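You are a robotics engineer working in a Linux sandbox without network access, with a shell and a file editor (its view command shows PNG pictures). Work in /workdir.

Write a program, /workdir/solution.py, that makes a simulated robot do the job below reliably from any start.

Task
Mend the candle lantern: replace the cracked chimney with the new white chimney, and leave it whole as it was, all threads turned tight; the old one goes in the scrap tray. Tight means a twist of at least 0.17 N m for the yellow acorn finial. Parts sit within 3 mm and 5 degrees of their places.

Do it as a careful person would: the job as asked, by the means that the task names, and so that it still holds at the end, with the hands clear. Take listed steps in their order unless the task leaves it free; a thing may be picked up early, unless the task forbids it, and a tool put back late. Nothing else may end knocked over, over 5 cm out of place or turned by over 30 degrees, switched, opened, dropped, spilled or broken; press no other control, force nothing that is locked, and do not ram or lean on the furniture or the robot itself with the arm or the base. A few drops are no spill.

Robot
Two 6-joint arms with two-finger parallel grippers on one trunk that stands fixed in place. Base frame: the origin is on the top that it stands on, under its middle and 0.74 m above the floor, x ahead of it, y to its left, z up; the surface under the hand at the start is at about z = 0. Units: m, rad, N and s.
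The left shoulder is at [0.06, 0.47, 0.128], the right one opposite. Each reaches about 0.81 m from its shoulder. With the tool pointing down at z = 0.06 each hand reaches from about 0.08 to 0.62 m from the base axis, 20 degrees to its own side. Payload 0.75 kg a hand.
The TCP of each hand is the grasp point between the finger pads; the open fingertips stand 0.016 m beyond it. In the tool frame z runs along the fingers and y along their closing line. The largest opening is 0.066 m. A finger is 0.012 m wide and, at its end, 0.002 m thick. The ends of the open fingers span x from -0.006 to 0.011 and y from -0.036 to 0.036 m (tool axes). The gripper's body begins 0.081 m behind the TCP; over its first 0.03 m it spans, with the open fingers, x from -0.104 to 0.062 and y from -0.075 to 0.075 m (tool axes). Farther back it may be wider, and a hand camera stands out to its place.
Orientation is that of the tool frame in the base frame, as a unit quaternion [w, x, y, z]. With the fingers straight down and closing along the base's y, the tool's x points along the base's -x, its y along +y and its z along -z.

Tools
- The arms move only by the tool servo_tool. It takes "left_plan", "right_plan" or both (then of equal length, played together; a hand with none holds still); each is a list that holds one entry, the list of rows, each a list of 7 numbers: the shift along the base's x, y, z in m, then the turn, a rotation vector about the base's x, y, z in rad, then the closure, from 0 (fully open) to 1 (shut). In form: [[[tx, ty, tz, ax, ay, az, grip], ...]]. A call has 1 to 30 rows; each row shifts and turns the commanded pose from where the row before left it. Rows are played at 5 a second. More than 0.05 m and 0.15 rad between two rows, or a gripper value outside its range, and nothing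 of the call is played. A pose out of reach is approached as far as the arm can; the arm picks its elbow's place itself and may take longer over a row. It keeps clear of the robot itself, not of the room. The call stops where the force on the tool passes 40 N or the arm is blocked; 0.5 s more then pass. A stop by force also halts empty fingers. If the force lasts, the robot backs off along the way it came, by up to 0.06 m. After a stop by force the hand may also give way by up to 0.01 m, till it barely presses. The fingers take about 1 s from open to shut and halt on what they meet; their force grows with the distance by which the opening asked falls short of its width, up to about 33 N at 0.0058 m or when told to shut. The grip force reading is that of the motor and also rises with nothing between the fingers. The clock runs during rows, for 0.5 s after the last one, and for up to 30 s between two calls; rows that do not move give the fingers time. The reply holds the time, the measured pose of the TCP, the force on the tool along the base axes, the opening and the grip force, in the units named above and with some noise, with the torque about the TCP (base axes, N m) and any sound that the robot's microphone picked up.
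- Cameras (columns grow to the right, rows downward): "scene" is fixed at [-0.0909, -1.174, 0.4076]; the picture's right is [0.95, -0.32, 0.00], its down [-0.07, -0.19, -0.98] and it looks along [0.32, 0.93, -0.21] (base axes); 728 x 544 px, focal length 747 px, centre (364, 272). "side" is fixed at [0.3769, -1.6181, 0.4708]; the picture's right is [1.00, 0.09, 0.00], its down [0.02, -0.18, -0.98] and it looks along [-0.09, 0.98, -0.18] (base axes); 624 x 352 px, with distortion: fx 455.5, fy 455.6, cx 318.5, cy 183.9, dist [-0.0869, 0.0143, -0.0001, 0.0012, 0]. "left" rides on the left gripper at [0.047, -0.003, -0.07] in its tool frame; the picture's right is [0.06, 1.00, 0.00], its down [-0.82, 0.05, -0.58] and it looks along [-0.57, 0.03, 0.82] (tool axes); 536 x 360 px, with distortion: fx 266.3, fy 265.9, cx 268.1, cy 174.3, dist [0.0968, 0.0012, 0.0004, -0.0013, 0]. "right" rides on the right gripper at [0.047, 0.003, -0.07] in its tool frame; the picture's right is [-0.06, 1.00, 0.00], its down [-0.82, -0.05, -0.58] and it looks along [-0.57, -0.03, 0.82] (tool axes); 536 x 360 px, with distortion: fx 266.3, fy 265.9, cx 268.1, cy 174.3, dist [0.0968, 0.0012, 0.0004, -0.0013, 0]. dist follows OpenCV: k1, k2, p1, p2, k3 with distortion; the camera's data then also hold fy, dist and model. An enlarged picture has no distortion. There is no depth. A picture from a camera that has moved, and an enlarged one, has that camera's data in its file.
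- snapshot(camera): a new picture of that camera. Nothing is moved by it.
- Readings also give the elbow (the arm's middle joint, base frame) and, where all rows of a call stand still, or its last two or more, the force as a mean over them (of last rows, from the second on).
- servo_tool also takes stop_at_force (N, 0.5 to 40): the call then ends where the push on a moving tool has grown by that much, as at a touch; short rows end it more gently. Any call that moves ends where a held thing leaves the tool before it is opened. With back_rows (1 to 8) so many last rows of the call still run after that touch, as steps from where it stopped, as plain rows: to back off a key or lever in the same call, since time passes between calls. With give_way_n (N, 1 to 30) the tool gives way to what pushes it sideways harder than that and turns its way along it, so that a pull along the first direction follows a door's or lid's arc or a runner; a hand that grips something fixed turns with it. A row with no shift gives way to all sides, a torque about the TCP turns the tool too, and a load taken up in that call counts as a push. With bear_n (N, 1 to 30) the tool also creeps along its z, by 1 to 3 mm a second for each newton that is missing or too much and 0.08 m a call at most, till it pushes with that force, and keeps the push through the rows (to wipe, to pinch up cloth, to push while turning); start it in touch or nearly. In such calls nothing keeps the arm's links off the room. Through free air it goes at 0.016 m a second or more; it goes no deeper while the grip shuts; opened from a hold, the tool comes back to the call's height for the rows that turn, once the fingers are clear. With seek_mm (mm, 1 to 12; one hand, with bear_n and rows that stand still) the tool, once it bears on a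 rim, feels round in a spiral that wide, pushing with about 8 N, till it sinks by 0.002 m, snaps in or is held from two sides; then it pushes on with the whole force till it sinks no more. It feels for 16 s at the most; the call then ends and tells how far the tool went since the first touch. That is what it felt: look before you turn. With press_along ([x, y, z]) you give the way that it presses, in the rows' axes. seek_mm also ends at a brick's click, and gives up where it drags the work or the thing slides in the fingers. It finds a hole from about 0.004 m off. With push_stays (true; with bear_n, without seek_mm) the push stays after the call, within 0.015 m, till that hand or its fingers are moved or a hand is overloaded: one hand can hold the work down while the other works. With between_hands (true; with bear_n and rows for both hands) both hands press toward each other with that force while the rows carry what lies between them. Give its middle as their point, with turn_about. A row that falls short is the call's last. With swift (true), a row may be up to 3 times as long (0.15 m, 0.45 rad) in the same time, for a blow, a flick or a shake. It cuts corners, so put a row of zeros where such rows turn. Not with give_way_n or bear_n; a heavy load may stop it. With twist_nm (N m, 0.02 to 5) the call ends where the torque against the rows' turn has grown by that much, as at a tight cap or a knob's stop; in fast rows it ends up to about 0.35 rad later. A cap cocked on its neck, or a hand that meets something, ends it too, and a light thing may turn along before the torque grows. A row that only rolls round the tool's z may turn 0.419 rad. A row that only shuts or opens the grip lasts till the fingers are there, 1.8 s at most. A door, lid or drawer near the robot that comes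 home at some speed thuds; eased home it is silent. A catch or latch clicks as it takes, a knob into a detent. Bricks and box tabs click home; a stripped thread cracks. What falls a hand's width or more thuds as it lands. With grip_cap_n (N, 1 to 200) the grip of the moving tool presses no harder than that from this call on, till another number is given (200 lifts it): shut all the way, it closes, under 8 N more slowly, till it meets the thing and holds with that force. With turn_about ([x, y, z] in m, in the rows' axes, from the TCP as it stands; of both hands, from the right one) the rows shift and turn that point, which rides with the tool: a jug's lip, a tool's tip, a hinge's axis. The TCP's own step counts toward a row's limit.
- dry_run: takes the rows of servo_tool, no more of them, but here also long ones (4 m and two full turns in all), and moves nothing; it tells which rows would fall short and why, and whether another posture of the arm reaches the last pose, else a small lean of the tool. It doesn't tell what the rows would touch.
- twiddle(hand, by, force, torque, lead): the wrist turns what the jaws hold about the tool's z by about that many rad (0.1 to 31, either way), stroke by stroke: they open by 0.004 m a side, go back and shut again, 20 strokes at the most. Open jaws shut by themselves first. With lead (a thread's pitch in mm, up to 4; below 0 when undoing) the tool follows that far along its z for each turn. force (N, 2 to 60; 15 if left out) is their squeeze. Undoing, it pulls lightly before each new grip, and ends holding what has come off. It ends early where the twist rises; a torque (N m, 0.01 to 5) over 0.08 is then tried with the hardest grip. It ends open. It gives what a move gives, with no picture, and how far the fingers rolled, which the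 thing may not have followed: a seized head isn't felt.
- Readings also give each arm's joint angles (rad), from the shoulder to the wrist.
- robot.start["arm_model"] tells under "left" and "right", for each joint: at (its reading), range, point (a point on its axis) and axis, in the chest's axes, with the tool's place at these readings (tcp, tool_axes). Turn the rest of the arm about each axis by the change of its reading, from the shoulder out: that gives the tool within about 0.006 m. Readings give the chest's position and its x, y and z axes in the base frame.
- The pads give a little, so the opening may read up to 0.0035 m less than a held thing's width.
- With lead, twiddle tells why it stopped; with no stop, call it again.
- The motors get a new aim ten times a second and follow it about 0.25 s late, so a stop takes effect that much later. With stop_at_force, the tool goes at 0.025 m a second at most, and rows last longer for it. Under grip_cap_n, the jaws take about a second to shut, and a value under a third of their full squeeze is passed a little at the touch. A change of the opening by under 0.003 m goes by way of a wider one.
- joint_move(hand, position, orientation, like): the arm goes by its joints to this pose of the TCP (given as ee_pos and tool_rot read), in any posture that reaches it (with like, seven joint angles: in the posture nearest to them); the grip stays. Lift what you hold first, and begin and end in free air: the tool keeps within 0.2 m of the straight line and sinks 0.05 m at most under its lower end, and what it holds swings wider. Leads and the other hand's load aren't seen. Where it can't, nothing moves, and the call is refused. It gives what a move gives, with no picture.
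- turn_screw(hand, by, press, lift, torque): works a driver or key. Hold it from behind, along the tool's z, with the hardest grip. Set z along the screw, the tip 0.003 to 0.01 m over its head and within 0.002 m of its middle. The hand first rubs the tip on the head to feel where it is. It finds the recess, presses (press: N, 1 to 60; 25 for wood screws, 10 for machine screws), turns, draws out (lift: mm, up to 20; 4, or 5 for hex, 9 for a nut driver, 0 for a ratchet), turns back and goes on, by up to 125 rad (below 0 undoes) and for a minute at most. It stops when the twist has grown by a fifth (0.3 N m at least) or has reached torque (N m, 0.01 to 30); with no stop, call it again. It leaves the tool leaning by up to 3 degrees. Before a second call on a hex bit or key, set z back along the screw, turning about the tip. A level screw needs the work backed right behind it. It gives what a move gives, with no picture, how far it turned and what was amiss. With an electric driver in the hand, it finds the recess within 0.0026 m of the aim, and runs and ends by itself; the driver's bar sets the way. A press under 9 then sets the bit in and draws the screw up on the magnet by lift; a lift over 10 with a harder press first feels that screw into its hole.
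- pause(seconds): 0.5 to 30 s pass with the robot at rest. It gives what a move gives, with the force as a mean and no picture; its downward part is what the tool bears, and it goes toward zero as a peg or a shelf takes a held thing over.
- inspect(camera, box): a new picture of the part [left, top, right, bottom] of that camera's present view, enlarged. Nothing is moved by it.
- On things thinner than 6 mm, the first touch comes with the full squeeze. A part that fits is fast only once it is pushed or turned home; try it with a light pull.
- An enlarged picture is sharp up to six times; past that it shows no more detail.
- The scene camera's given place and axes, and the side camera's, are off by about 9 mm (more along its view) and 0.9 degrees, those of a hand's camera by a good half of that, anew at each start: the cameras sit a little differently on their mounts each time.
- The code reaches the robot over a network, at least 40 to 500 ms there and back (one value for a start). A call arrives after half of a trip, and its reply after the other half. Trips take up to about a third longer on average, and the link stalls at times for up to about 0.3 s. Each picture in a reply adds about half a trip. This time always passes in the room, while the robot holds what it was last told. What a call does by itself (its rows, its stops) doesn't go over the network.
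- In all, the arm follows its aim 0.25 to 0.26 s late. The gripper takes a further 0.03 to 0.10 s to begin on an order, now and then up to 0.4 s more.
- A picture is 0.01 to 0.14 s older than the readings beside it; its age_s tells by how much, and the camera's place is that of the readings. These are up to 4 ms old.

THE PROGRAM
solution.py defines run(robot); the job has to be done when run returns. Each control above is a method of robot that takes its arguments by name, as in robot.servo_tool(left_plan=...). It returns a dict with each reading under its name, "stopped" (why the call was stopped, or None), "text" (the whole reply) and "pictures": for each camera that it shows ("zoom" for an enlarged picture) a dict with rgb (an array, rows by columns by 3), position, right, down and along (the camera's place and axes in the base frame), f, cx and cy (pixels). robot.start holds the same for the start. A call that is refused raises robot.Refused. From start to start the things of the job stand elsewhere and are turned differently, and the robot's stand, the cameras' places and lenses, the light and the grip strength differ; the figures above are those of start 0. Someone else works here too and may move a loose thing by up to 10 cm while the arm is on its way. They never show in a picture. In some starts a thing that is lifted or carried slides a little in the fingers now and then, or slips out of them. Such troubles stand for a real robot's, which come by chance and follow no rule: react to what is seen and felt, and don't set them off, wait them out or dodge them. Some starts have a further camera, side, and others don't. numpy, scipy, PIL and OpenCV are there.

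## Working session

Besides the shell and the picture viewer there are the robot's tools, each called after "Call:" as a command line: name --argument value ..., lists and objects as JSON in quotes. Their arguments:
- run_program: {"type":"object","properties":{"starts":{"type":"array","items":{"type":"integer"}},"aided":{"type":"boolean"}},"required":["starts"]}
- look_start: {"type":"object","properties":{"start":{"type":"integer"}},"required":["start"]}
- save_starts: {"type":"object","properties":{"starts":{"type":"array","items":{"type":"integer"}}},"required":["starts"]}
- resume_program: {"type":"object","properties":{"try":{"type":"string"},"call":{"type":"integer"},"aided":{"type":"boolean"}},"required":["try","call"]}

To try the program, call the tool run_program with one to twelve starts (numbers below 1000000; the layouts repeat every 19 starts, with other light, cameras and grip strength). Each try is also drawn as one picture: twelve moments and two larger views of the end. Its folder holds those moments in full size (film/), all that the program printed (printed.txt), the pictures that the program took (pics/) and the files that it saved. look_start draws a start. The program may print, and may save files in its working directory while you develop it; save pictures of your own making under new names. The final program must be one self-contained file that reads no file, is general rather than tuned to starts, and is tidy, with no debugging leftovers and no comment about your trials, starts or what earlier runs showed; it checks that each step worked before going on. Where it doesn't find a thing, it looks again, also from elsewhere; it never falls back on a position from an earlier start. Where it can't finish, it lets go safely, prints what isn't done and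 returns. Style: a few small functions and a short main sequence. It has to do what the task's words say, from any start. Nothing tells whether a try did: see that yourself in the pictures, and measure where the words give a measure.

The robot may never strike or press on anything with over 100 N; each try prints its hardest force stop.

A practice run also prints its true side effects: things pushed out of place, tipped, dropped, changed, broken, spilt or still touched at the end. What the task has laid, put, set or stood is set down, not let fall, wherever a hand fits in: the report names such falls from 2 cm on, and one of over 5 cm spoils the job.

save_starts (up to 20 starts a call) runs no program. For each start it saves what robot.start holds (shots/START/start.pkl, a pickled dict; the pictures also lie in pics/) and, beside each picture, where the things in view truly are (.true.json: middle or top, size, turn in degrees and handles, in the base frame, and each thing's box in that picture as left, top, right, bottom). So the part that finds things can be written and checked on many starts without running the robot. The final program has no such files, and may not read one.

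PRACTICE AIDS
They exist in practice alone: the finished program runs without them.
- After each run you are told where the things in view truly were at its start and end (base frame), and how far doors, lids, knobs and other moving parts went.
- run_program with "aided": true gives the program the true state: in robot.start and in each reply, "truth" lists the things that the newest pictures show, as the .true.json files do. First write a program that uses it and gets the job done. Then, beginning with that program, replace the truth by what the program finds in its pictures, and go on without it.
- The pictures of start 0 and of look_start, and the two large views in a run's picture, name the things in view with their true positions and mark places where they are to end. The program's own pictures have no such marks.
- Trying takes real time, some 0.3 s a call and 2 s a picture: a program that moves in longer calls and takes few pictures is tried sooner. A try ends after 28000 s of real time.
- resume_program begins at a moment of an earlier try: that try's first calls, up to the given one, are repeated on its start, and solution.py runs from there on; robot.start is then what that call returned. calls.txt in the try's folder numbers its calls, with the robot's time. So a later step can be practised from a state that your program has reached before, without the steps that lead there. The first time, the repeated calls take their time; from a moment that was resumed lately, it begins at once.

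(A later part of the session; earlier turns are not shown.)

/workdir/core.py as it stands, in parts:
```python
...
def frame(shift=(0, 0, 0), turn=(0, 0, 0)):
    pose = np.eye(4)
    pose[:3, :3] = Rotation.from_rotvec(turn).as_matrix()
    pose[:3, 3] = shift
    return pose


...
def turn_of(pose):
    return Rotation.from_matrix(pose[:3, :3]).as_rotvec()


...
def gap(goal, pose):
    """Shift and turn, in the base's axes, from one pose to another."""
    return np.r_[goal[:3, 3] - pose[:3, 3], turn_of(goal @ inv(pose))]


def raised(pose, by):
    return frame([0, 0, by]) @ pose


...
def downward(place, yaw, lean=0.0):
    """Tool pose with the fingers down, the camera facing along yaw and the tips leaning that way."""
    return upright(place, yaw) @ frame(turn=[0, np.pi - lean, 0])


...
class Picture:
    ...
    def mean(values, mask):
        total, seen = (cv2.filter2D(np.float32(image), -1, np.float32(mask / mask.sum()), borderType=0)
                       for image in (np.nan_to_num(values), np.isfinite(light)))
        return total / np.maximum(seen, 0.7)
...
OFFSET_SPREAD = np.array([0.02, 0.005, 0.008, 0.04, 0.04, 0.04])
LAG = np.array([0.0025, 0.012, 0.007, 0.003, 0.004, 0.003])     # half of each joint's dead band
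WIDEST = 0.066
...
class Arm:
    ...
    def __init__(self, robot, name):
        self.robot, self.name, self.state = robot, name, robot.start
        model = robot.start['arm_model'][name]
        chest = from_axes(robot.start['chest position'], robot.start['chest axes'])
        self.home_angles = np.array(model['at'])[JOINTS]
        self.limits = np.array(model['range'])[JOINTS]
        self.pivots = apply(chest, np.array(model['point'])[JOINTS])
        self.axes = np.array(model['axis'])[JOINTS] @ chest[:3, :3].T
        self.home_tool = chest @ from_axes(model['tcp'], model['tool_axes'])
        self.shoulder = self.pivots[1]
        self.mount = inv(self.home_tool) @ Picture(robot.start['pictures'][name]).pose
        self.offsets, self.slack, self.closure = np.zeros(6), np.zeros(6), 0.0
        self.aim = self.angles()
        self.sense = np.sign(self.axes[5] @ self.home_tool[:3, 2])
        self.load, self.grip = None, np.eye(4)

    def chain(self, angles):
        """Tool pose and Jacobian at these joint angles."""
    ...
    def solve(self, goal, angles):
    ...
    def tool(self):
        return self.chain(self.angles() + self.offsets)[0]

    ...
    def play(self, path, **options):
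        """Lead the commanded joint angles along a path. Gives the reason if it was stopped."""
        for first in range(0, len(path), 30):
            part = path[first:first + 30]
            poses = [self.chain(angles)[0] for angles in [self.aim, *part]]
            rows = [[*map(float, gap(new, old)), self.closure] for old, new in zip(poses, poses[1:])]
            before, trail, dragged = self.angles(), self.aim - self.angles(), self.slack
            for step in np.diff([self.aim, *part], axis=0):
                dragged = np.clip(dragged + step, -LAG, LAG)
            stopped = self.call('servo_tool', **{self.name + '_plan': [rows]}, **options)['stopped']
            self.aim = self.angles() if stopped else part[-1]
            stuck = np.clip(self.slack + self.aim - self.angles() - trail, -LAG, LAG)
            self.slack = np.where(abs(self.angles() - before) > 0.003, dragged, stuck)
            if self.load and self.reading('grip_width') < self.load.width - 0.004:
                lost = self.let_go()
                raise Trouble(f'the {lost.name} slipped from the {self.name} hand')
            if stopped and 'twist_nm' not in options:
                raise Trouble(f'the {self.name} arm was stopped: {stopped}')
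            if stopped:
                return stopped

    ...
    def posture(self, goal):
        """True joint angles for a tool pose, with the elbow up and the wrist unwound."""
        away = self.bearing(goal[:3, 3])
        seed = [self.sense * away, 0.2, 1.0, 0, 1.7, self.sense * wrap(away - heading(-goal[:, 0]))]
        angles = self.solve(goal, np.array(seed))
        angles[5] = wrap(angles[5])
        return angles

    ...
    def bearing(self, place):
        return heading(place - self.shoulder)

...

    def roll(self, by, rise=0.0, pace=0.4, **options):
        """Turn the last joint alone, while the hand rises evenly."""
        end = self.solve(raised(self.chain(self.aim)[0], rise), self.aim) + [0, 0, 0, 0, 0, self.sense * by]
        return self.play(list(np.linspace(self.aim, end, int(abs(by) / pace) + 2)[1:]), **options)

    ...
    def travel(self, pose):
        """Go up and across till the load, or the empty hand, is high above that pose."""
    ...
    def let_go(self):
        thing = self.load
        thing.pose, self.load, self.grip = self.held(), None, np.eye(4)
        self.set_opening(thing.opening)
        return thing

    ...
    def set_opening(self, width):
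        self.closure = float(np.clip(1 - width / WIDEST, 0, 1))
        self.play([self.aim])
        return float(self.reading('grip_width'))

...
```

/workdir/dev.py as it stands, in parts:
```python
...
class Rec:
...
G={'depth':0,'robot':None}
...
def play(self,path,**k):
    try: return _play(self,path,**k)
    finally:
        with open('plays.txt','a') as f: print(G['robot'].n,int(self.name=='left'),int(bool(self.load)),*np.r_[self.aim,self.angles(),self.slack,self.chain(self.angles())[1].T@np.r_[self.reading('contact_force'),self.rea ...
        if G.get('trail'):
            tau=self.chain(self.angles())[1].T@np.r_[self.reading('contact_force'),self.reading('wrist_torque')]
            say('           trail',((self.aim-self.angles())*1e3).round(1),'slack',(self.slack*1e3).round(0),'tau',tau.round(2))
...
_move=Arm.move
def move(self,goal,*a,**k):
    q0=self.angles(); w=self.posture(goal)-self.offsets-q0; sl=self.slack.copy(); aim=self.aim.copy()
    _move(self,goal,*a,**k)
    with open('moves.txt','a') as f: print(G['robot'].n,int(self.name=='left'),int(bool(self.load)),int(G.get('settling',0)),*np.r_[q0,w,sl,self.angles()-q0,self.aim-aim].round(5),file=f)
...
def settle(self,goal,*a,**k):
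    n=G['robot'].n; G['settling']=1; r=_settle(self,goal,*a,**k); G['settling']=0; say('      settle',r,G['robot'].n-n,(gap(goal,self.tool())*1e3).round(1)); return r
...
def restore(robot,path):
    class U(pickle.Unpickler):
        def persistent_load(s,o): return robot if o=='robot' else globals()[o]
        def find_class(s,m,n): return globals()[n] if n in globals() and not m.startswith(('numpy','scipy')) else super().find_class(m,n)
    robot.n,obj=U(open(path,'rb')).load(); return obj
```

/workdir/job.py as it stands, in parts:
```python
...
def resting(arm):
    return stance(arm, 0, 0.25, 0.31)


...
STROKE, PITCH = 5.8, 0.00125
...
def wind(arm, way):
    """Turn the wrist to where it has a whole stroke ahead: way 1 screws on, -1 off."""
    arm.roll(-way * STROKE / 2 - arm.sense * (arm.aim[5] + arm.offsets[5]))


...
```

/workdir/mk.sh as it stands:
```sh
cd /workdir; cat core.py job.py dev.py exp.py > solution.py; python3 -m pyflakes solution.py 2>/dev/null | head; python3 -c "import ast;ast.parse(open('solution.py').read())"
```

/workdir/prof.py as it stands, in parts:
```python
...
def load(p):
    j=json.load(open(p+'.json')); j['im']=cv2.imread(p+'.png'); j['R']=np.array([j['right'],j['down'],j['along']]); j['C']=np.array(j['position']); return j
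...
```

```bash
cd /workdir; cat > exp.py <<'E'
def run(robot):
    robot=G['robot']=Rec(robot)
    b=restore(robot,'/workdir/runs/024_start8/ck_0.pkl')
    arm=b.arms[0]; place=np.array([.26,.118,.25])
    arm.travel(downward(place,arm.bearing(place))); arm.move(downward(place,arm.bearing(place)))
    for k in range(3):
        for way in (1,-1):
            for part in range(4):
                arm.roll((-way*STROKE/2-arm.sense*(arm.aim[5]+arm.offsets[5]))/(4-part))
        arm.move(raised(arm.tool(),(-.004,.004,-.004)[k]))
    arm.play([arm.aim]*25)
    for k in range(12): arm.play([arm.aim+[0,.004*(1 if k<6 else -1),0,0,0,0]]*2)
    for k in range(12): arm.play([arm.aim+[0,-.004*(1 if k<6 else -1),0,0,0,0]]*2)
E
sh mk.sh
```

```text
(no output)
```

Call:
resume_program --try "024_start8" --call 37 --aided true

```text
start 8: the program ran to its end; ended at 179 s after 54 calls; force stops 0; side effects: none; picture: runs/025_start8/film.png
truly, at the start (base frame, m): black candle lantern middle [0.287, 0.051, 0.084], turned -91.0 degrees; white chimney middle [0.244, -0.145, 0.062], turned 176.0 degrees; round lantern roof middle [0.287, 0.051, 0.189], turned -91.0 degrees; yellow acorn finial middle [0.349, 0.05, 0.175], turned -91.0 degrees; yellow acorn finial middle [0.256, 0.105, 0.175], turned -91.0 degrees; yellow acorn finial middle [0.255, -0.002, 0.175], turned -91.0 degrees; cracked chimney middle [0.287, 0.051, 0.086], turned -91.0 degrees; scrap tray top [0.275, -0.29, 0.004], turned -90.0 degrees; wooden crow middle [0.3, 0.224, 0.041], turned -90.0 degrees; black sheep head middle [0.21, 0.242, 0.041], turned -90.0 degrees; leaflet middle [0.546, -0.166, 0.133], turned -99.0 degrees; scrap tray middle [0.275, -0.29, 0.015], turned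 -90.0 degrees; red drilled plinth middle [0.285, 0.4, 0.02], turned -90.0 degrees
truly, at the end (base frame, m): black candle lantern middle [0.287, 0.051, 0.084], turned -91.0 degrees; white chimney middle [0.244, -0.145, 0.062], turned 176.0 degrees; round lantern roof middle [0.287, 0.051, 0.189], turned -91.0 degrees; yellow acorn finial middle [0.349, 0.05, 0.175], turned -91.0 degrees; yellow acorn finial middle [0.256, 0.105, 0.175], turned -91.0 degrees; yellow acorn finial middle [0.255, -0.002, 0.175], turned -91.0 degrees; cracked chimney middle [0.287, 0.051, 0.086], turned -91.0 degrees; scrap tray top [0.275, -0.29, 0.004], turned -90.0 degrees; wooden crow middle [0.3, 0.224, 0.041], turned -90.0 degrees; black sheep head middle [0.21, 0.242, 0.041], turned -90.0 degrees; scrap tray middle [0.275, -0.29, 0.015], turned -90.0 degrees; red drilled plinth middle [0.285, 0.4, 0.02], turned -90.0 degrees; leaflet middle [0.546, -0.166, 0.133], turned -99.0 degrees; finished sample sheep middle [0.515, 0.42, 0.097], turned -102.0 degrees
```

```bash
cd /workdir; cat > t33.py <<'E'
import numpy as np,sys
np.set_printoptions(precision=2,suppress=True,linewidth=200,formatter={'float':lambda x:'%6.2f'%x})
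M=np.loadtxt(f'runs/{sys.argv[1]}/plays.txt'); a,b=int(sys.argv[2]),int(sys.argv[3]); M=M[(M[:,0]>=a)&(M[:,0]<=b)]
for r in M:
    aim,q,sl,tau=(r[3+6*k:9+6*k] for k in range(4))
    print(int(r[0]),'roll%5.2f'%q[5],'q',' '.join('%5.0f'%x for x in (q-M[0,9:15])[:5]*1e3),'| trail',' '.join('%5.1f'%x for x in (aim-q)*1e3),'| tau',' '.join('%5.2f'%x for x in tau))
E
python3 t33.py 025_start8 0 200
```

```text
38 roll-0.15 q     0     0     0     0     0 | trail  -7.8  -0.1 -29.8   1.8  15.9 -11.1 | tau  0.05  1.26  3.15  0.07  1.60  0.02
39 roll-0.15 q    -1    -5    25    -9   -22 | trail  -4.4 -33.1   6.6  -1.4  -3.2   0.4 | tau  0.28 -0.30 -2.71  0.19 -1.81 -0.03
40 roll 0.57 q    -0    -5    27   -12   -26 | trail  -4.8 -32.7   4.7   1.4   0.6   4.0 | tau  0.08  0.63 -0.82  0.03 -1.11  0.02
41 roll 1.30 q    -0    -5    27   -12   -26 | trail  -4.7 -32.5   4.5   1.4   0.4  -0.4 | tau  0.31  0.00 -2.16  0.13 -1.76 -0.01
42 roll 2.02 q    -0    -7    28   -12   -27 | trail  -4.6 -31.3   3.2   1.5   1.4   3.2 | tau  0.31 -0.04 -1.61  0.12 -1.18  0.03
43 roll 2.75 q    -0    -7    28   -12   -27 | trail  -4.7 -31.3   3.2   1.4   1.4   5.8 | tau  0.54 -0.02 -0.59  0.25 -0.44 -0.04
44 roll 1.31 q    -2    -7    29   -12   -26 | trail  -3.0 -30.6   2.9   1.3   0.7  -9.2 | tau  0.20  0.09 -1.65  0.14 -1.28 -0.00
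45 roll-0.13 q    -2    -8    29   -12   -26 | trail  -3.0 -30.4   2.6   1.3   0.4 -12.2 | tau -0.06 -0.18 -1.72  0.05 -1.21 -0.01
46 roll-1.59 q    -2    -8    30   -12   -27 | trail  -2.8 -29.6   1.6   1.4   1.1  -8.2 | tau -0.11 -0.30 -1.99 -0.02 -1.35 -0.03
47 roll-3.04 q    -2    -8    30    -9   -26 | trail  -3.0 -29.8   1.9  -1.7   0.6  -8.2 | tau -0.09  0.17 -0.58 -0.10 -0.66  0.02
48 roll-3.04 q    -2    -8    42    -9   -35 | trail  -3.3 -32.6   9.2  -1.8  -4.0  -5.1 | tau -0.22 -0.22 -2.57 -0.00 -1.74  0.01
49 roll-1.60 q    -2   -10    48    -9   -40 | trail  -2.6 -31.5   3.6  -1.5   0.9   6.9 | tau -0.31 -0.36 -2.23 -0.15 -1.47  0.03
50 roll-0.15 q    -2   -10    49   -12   -40 | trail  -2.7 -30.8   2.8   1.4   1.0   6.9 | tau -0.14  0.20 -0.79 -0.15 -0.75  0.00
51 roll 1.30 q    -2   -11    49   -10   -40 | trail  -2.4 -30.5   2.7  -0.4   0.7   5.8 | tau -0.13  0.10 -1.75 -0.05 -1.41  0.03
52 roll 2.75 q    -2   -11    49   -10   -39 | trail  -2.8 -30.2   2.2  -0.6   0.2   3.8 | tau -0.17  0.42 -0.52 -0.07 -0.67  0.01
53 roll 1.32 q    -3   -11    49   -10   -39 | trail  -2.3 -29.7   2.3  -0.4   0.0 -13.2 | tau -0.03  0.51 -0.24  0.05 -0.56 -0.03
54 roll-0.13 q    -3   -11    49   -10   -38 | trail  -2.1 -29.7   2.5  -0.3  -1.3 -11.2 | tau -0.02  0.14 -0.61  0.04 -0.62 -0.03
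55 roll-1.58 q    -2   -12    49   -12   -38 | trail  -3.1 -29.5   2.7   1.3  -1.2 -12.2 | tau  0.09  0.03 -1.26  0.10 -0.88 -0.01
56 roll-3.03 q    -2   -12    49   -10   -39 | trail  -3.0 -28.8   2.0  -0.7  -0.6 -12.2 | tau -0.02  0.15 -1.16  0.09 -0.89  0.02
57 roll-3.04 q    -1   -12    38   -12   -28 | trail  -4.1 -11.6 -14.0   1.7   9.7  -3.2 | tau  0.13  1.15  2.55  0.09  1.16  0.03
58 roll-1.60 q    -3   -12    35   -11   -25 | trail  -1.7 -11.6 -11.4  -0.1   6.4   3.8 | tau  0.21  0.64  1.81  0.10  0.90 -0.03
59 roll-0.15 q    -3   -10    30   -12   -19 | trail  -2.2 -12.9  -6.2   1.7   0.9   6.8 | tau -0.05  0.68  2.19 -0.05  1.28 -0.02
60 roll 1.30 q    -3    -9    29   -12   -19 | trail  -2.4 -14.3  -5.4   1.6   0.4   5.8 | tau -0.27  1.03  2.42 -0.15  1.21  0.02
61 roll 2.75 q    -3    -9    28   -10   -19 | trail  -1.9 -14.8  -3.7  -0.2   0.5   5.8 | tau  0.01  0.09  0.98 -0.07  0.74 -0.02
62 roll 1.31 q    -2    -7    27   -10   -19 | trail  -2.6 -15.9  -2.8  -0.5   0.6  -6.2 | tau -0.12  0.99  2.56 -0.11  1.35  0.03
63 roll-0.14 q    -2    -7    27   -10   -19 | trail  -2.5 -15.9  -2.5  -0.5   0.8  -7.2 | tau -0.25  0.19  1.11 -0.20  0.71  0.01
64 roll-1.59 q    -2    -6    26   -10   -19 | trail  -2.8 -17.1  -1.5  -0.6   0.8  -7.2 | tau -0.21 -0.15  1.45 -0.18  1.28  0.02
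65 roll-3.04 q    -3    -3    25   -10   -19 | trail  -2.1 -20.0  -1.0  -0.3   1.1 -10.2 | tau -0.04  0.48  2.40  0.03  1.52 -0.02
66 roll-3.04 q    -0    -3    37   -12   -40 | trail  -4.8 -32.2   8.6   1.4   0.3  -8.0 | tau  0.19 -0.09 -2.25  0.15 -1.56 -0.05
67 roll-3.04 q     0    -5    40   -12   -42 | trail  -5.3 -30.4   4.8   1.6   1.8  -8.0 | tau -0.30 -0.28 -1.63 -0.14 -1.00 -0.01
68 roll-3.04 q     0    -5    39   -12   -38 | trail  -5.0 -26.4   6.1   1.8  -1.7  -8.0 | tau  0.29  0.62  1.42  0.15  0.61 -0.02
69 roll-3.04 q     0    -5    39   -12   -39 | trail  -4.9 -22.6   6.4   1.8  -1.4  -8.0 | tau -0.03 -0.31 -0.89  0.01 -0.37 -0.00
70 roll-3.04 q     0    -5    39   -12   -36 | trail  -5.0 -18.5   6.2   1.8  -3.6  -8.0 | tau  0.08  0.22  1.31  0.08  0.74 -0.00
71 roll-3.04 q     0    -5    39   -12   -36 | trail  -5.0 -14.6   6.1   1.8  -3.6  -8.0 | tau  0.12 -0.46  0.07  0.06  0.48 -0.03
72 roll-3.04 q     1    -4    43   -12   -44 | trail  -5.4 -11.0   2.3   1.6   3.8  -8.0 | tau  0.44 -1.16 -1.14  0.25 -0.08  0.01
73 roll-3.04 q     1     3    43   -12   -42 | trail  -5.5 -14.7   1.9   1.6   1.9  -8.0 | tau -0.26 -0.28  1.05 -0.13  0.89  0.03
74 roll-3.04 q     0     4    43   -12   -40 | trail  -5.3 -18.9   1.8   1.6   0.3  -8.0 | tau  0.07  0.32  1.05  0.05  0.48 -0.00
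75 roll-3.04 q     0     4    43   -12   -40 | trail  -5.2 -22.9   1.9   1.7   0.4  -8.0 | tau -0.02  0.13  0.57  0.00  0.25 -0.00
76 roll-3.04 q     0     4    43   -12   -39 | trail  -5.0 -27.1   2.3   1.3  -1.1  -8.0 | tau -0.18 -0.19 -1.63 -0.03 -1.02 -0.01
77 roll-3.04 q     0     3    43   -12   -39 | trail  -5.0 -30.9   2.1   1.3  -0.9  -8.0 | tau  0.21  0.23 -0.68  0.12 -0.67 -0.03
78 roll-3.04 q    -0     2    44   -12   -40 | trail  -4.6 -32.9   1.4   1.5   0.3  -8.0 | tau  0.10  0.10 -2.13  0.07 -1.57 -0.03
79 roll-3.04 q    -0    -2    44   -12   -41 | trail  -4.7 -33.9   1.4   1.4   0.8  -8.0 | tau -0.05  0.28 -2.04  0.03 -1.75  0.01
80 roll-3.04 q    -0    -5    44   -12   -38 | trail  -4.8 -34.1   1.3   1.4  -1.7  -8.0 | tau -0.16  0.68 -1.51 -0.03 -1.58 -0.01
81 roll-3.04 q    -0    -6    44   -12   -37 | trail  -4.6 -37.3   0.8   1.5  -3.4  -8.0 | tau  0.29  0.96  0.19  0.19 -0.56 -0.04
82 roll-3.04 q     0   -13    44    -9   -39 | trail  -5.0 -34.1   1.0  -1.7  -1.4  -8.0 | tau -0.16  1.23 -0.26 -0.03 -0.88 -0.00
83 roll-3.04 q     0   -14    44    -9   -39 | trail  -5.0 -37.7   1.3  -1.7  -1.4  -8.0 | tau  0.16  0.88 -0.28  0.15 -0.85  0.01
84 roll-3.04 q    -1   -24    44    -9   -40 | trail  -4.2 -31.0   0.9  -1.3   0.5  -8.0 | tau  0.14 -0.20 -2.33  0.15 -1.56 -0.02
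85 roll-3.04 q    -1   -25    44   -10   -40 | trail  -3.6 -34.8   0.9  -1.0   0.3  -6.0 | tau  0.22  0.13 -1.29  0.18 -1.12 -0.01
86 roll-3.04 q    -1   -25    45   -10   -41 | trail  -3.7 -30.3   0.5  -1.1   1.3  -6.0 | tau -0.06  0.39 -1.25  0.05 -1.06  0.00
87 roll-3.04 q    -1   -25    45   -10   -43 | trail  -3.6 -26.1   0.3  -1.0   3.0  -6.0 | tau  0.05 -0.01 -1.17  0.08 -0.86  0.03
88 roll-3.04 q    -1   -26    46   -10   -45 | trail  -3.9 -21.4  -1.0  -0.2   5.2  -6.0 | tau  0.08 -0.00 -0.47  0.07 -0.54 -0.02
89 roll-3.04 q    -1   -25    45   -10   -44 | trail  -3.9 -18.0  -0.2  -0.2   4.2  -6.0 | tau  0.18 -0.25  0.06  0.15  0.16  0.04
90 roll-3.04 q    -2   -25    45   -10   -44 | trail  -2.6 -14.4  -0.0  -0.5   4.6  -6.0 | tau -0.07 -0.06  0.47  0.01  0.23  0.01
91 roll-3.04 q    -2   -24    45   -10   -44 | trail  -2.5 -11.6  -0.1  -0.5   4.6  -6.0 | tau  0.43 -0.24  0.55  0.20  0.55  0.04
```

```bash
cd /workdir; python3 - <<'E'
c=open('core.py').read()
c=c.replace("LAG = np.array([0.0025, 0.012, 0.007, 0.003, 0.004, 0.003]) ","LAG = np.array([0.002, 0.010, 0.006, 0.002, 0.003, 0.003]) ")
c=c.replace("self.offsets, self.slack, self.closure","self.offsets, self.droop, self.closure")
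c=c.replace('''            before, trail, dragged = self.angles(), self.aim - self.angles(), self.slack
            for step in np.diff([self.aim, *part], axis=0):
                dragged = np.clip(dragged + step, -LAG, LAG)
''','')
c=c.replace('''            stuck = np.clip(self.slack + self.aim - self.angles() - trail, -LAG, LAG)
            self.slack = np.where(abs(self.angles() - before) > 0.003, dragged, stuck)
''','')
a=c.index('    def move(');b=c.index('    def roll(')
c=c[:a]+'''    def move(self, goal, pace=0.03, free=True):
        """One straight move towards a true pose, with each joint's dead band taken up first.

        What a move through free air falls short by is learnt as the joints' droop."""
        target = self.posture(goal) - self.offsets
        wanted = target - self.angles()
        taut = self.angles() + self.droop + np.clip(wanted / 0.002, -1, 1) * LAG
        start, end = self.chain(taut)[0][:3, 3], self.chain(taut + wanted)[0][:3, 3]
        count = int(max(norm(end - start) / pace, abs(wanted).sum() / 0.13)) + 1
        path = list(np.linspace(taut, taut + wanted, count + 1))
        if norm(end - start) > 0.06:
            path = [self.solve(frame(place, turn_of(self.chain(angles)[0])), angles)
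                    for place, angles in zip(np.linspace(start, end, count + 1), path)]
        self.play(path + path[-1:] * (2 if count == 1 else 4))
        if free:
            self.droop += (target - self.angles()) * (1 if abs(wanted).max() > 0.1 else 0.6)

    def relax(self):
        """Stop pushing on whatever the hand touches."""
        self.play([self.angles() + self.droop] * 2)

'''+c[b:]
c=c.replace('''        self.set_opening(thing.opening)
        return thing''','''        self.relax()
        self.set_opening(thing.opening)
        return thing''')
open('core.py','w').write(c)
d=open('dev.py').read()
d=d.replace("self.slack","self.droop")
d=d.replace("    robot.n,obj=U(open(path,'rb')).load(); return obj","""    robot.n,obj=U(open(path,'rb')).load()
    for a in obj.arms:
        if not hasattr(a,'droop'): a.droop=a.aim-a.angles()-a.slack
    return obj""")
open('dev.py','w').write(d)
E
cat > exp.py <<'E'
def run(robot):
    robot=G['robot']=Rec(robot)
    b=restore(robot,'/workdir/runs/024_start8/ck_0.pkl'); rng=np.random.default_rng(0)
    print(sorted(robot.snapshot(camera='left')))
    for arm,places in zip(b.arms,([[.26,.118,.25],[.36,.05,.25],[.1,.18,.08]],[[.26,.0,.25],[.1,-.2,.08]])):
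      for place in places:
        place=np.array(place); g=downward(place,arm.bearing(place))
        arm.travel(g); arm.move(g); out=[]; first=[]
        for k in range(8):
            g=downward(place+rng.normal(0,.004,3),arm.bearing(place)); n=robot.n
            arm.move(g); first.append(gap(g,arm.tool())[:3]*1e3)
            arm.settle(g); out.append(robot.n-n)
        t=arm.tool(); arm.relax(); d0=gap(arm.tool(),t)[:3]*1e3; wind(arm,1); wind(arm,-1)
        print(arm.name,place,out,'first rms',np.sqrt(np.mean(np.square(first),0)).round(1),'relax',d0.round(1),'drift',(gap(arm.tool(),t)[:3]*1e3).round(1),(arm.droop*1e3).round(0))
      arm.travel(resting(arm))
E
sh mk.sh
```

```text
(no output)
```

Call:
resume_program --try "024_start8" --call 37 --aided true

```text
start 8: the program crashed; ended at 244 s after 70 calls; force stops 1, the hardest at 47 N; side effects: none; picture: runs/026_start8/film.png
truly, at the start (base frame, m): black candle lantern middle [0.287, 0.051, 0.084], turned -91.0 degrees; white chimney middle [0.244, -0.145, 0.062], turned 176.0 degrees; round lantern roof middle [0.287, 0.051, 0.189], turned -91.0 degrees; yellow acorn finial middle [0.349, 0.05, 0.175], turned -91.0 degrees; yellow acorn finial middle [0.256, 0.105, 0.175], turned -91.0 degrees; yellow acorn finial middle [0.255, -0.002, 0.175], turned -91.0 degrees; cracked chimney middle [0.287, 0.051, 0.086], turned -91.0 degrees; scrap tray top [0.275, -0.29, 0.004], turned -90.0 degrees; wooden crow middle [0.3, 0.224, 0.041], turned -90.0 degrees; black sheep head middle [0.21, 0.242, 0.041], turned -90.0 degrees; leaflet middle [0.546, -0.166, 0.133], turned -99.0 degrees; scrap tray middle [0.275, -0.29, 0.015], turned -90.0 degrees; red drilled plinth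 middle [0.285, 0.4, 0.02], turned -90.0 degrees
truly, at the end (base frame, m): black candle lantern middle [0.287, 0.051, 0.084], turned -91.0 degrees; white chimney middle [0.244, -0.145, 0.062], turned 176.0 degrees; round lantern roof middle [0.287, 0.051, 0.189], turned -91.0 degrees; yellow acorn finial middle [0.349, 0.05, 0.175], turned -91.0 degrees; yellow acorn finial middle [0.256, 0.105, 0.175], turned -91.0 degrees; yellow acorn finial middle [0.255, -0.002, 0.175], turned -91.0 degrees; cracked chimney middle [0.287, 0.051, 0.086], turned -91.0 degrees; scrap tray top [0.275, -0.29, 0.004], turned -90.0 degrees; scrap tray middle [0.275, -0.29, 0.015], turned -90.0 degrees; black dowel leg middle [0.199, 0.616, 0.048], turned -90.0 degrees; black dowel leg middle [0.251, 0.616, 0.048], turned -90.0 degrees; black dowel leg middle [0.199, 0.564, 0.048], turned -90.0 degrees; black dowel leg middle [0.251, 0.564, 0.048], turned -90.0 degrees; woolly sheep body middle [0.355, 0.595, 0.03], turned -90.0 degrees
['pictures', 'stopped', 'taken', 'text', 'truth']
left [0.26  0.118 0.25 ] [4, 7, 7, 2, 1, 2, 3, 1] first rms [0.7 1.1 1. ] relax [-0.1  0.1  0.8] drift [0.1 0.5 1.1] [ -6. -22.  -5.   2.   6.  -5.]
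Traceback (most recent call last):
  File "solution.py", line 1309, in run
    arm.move(g); first.append(gap(g,arm.tool())[:3]*1e3)
    ~~~~~~~~^^^
  File "solution.py", line 1271, in move
    _move(self,goal,*a,**k)
    ~~~~~^^^^^^^^^^^^^^^^^^
  File "solution.py", line 505, in move
    self.play(path + path[-1:] * (2 if count == 1 else 4))
    ~~~~~~~~~^^^^^^^^^^^^^^^^^^^^^^^^^^^^^^^^^^^^^^^^^^^^^
  File "solution.py", line 1261, in play
    try: return _play(self,path,**k)
                ~~~~~^^^^^^^^^^^^^^^
  File "solution.py", line 447, in play
    raise Trouble(f'the {self.name} arm was stopped: {stopped}')
<run_path>.Trouble: the left arm was stopped: stopped in row 13 (left hand): the force on the tool passed its limit at 47 N (the readings are from after the stop); the commanded pose is now the measured one
```

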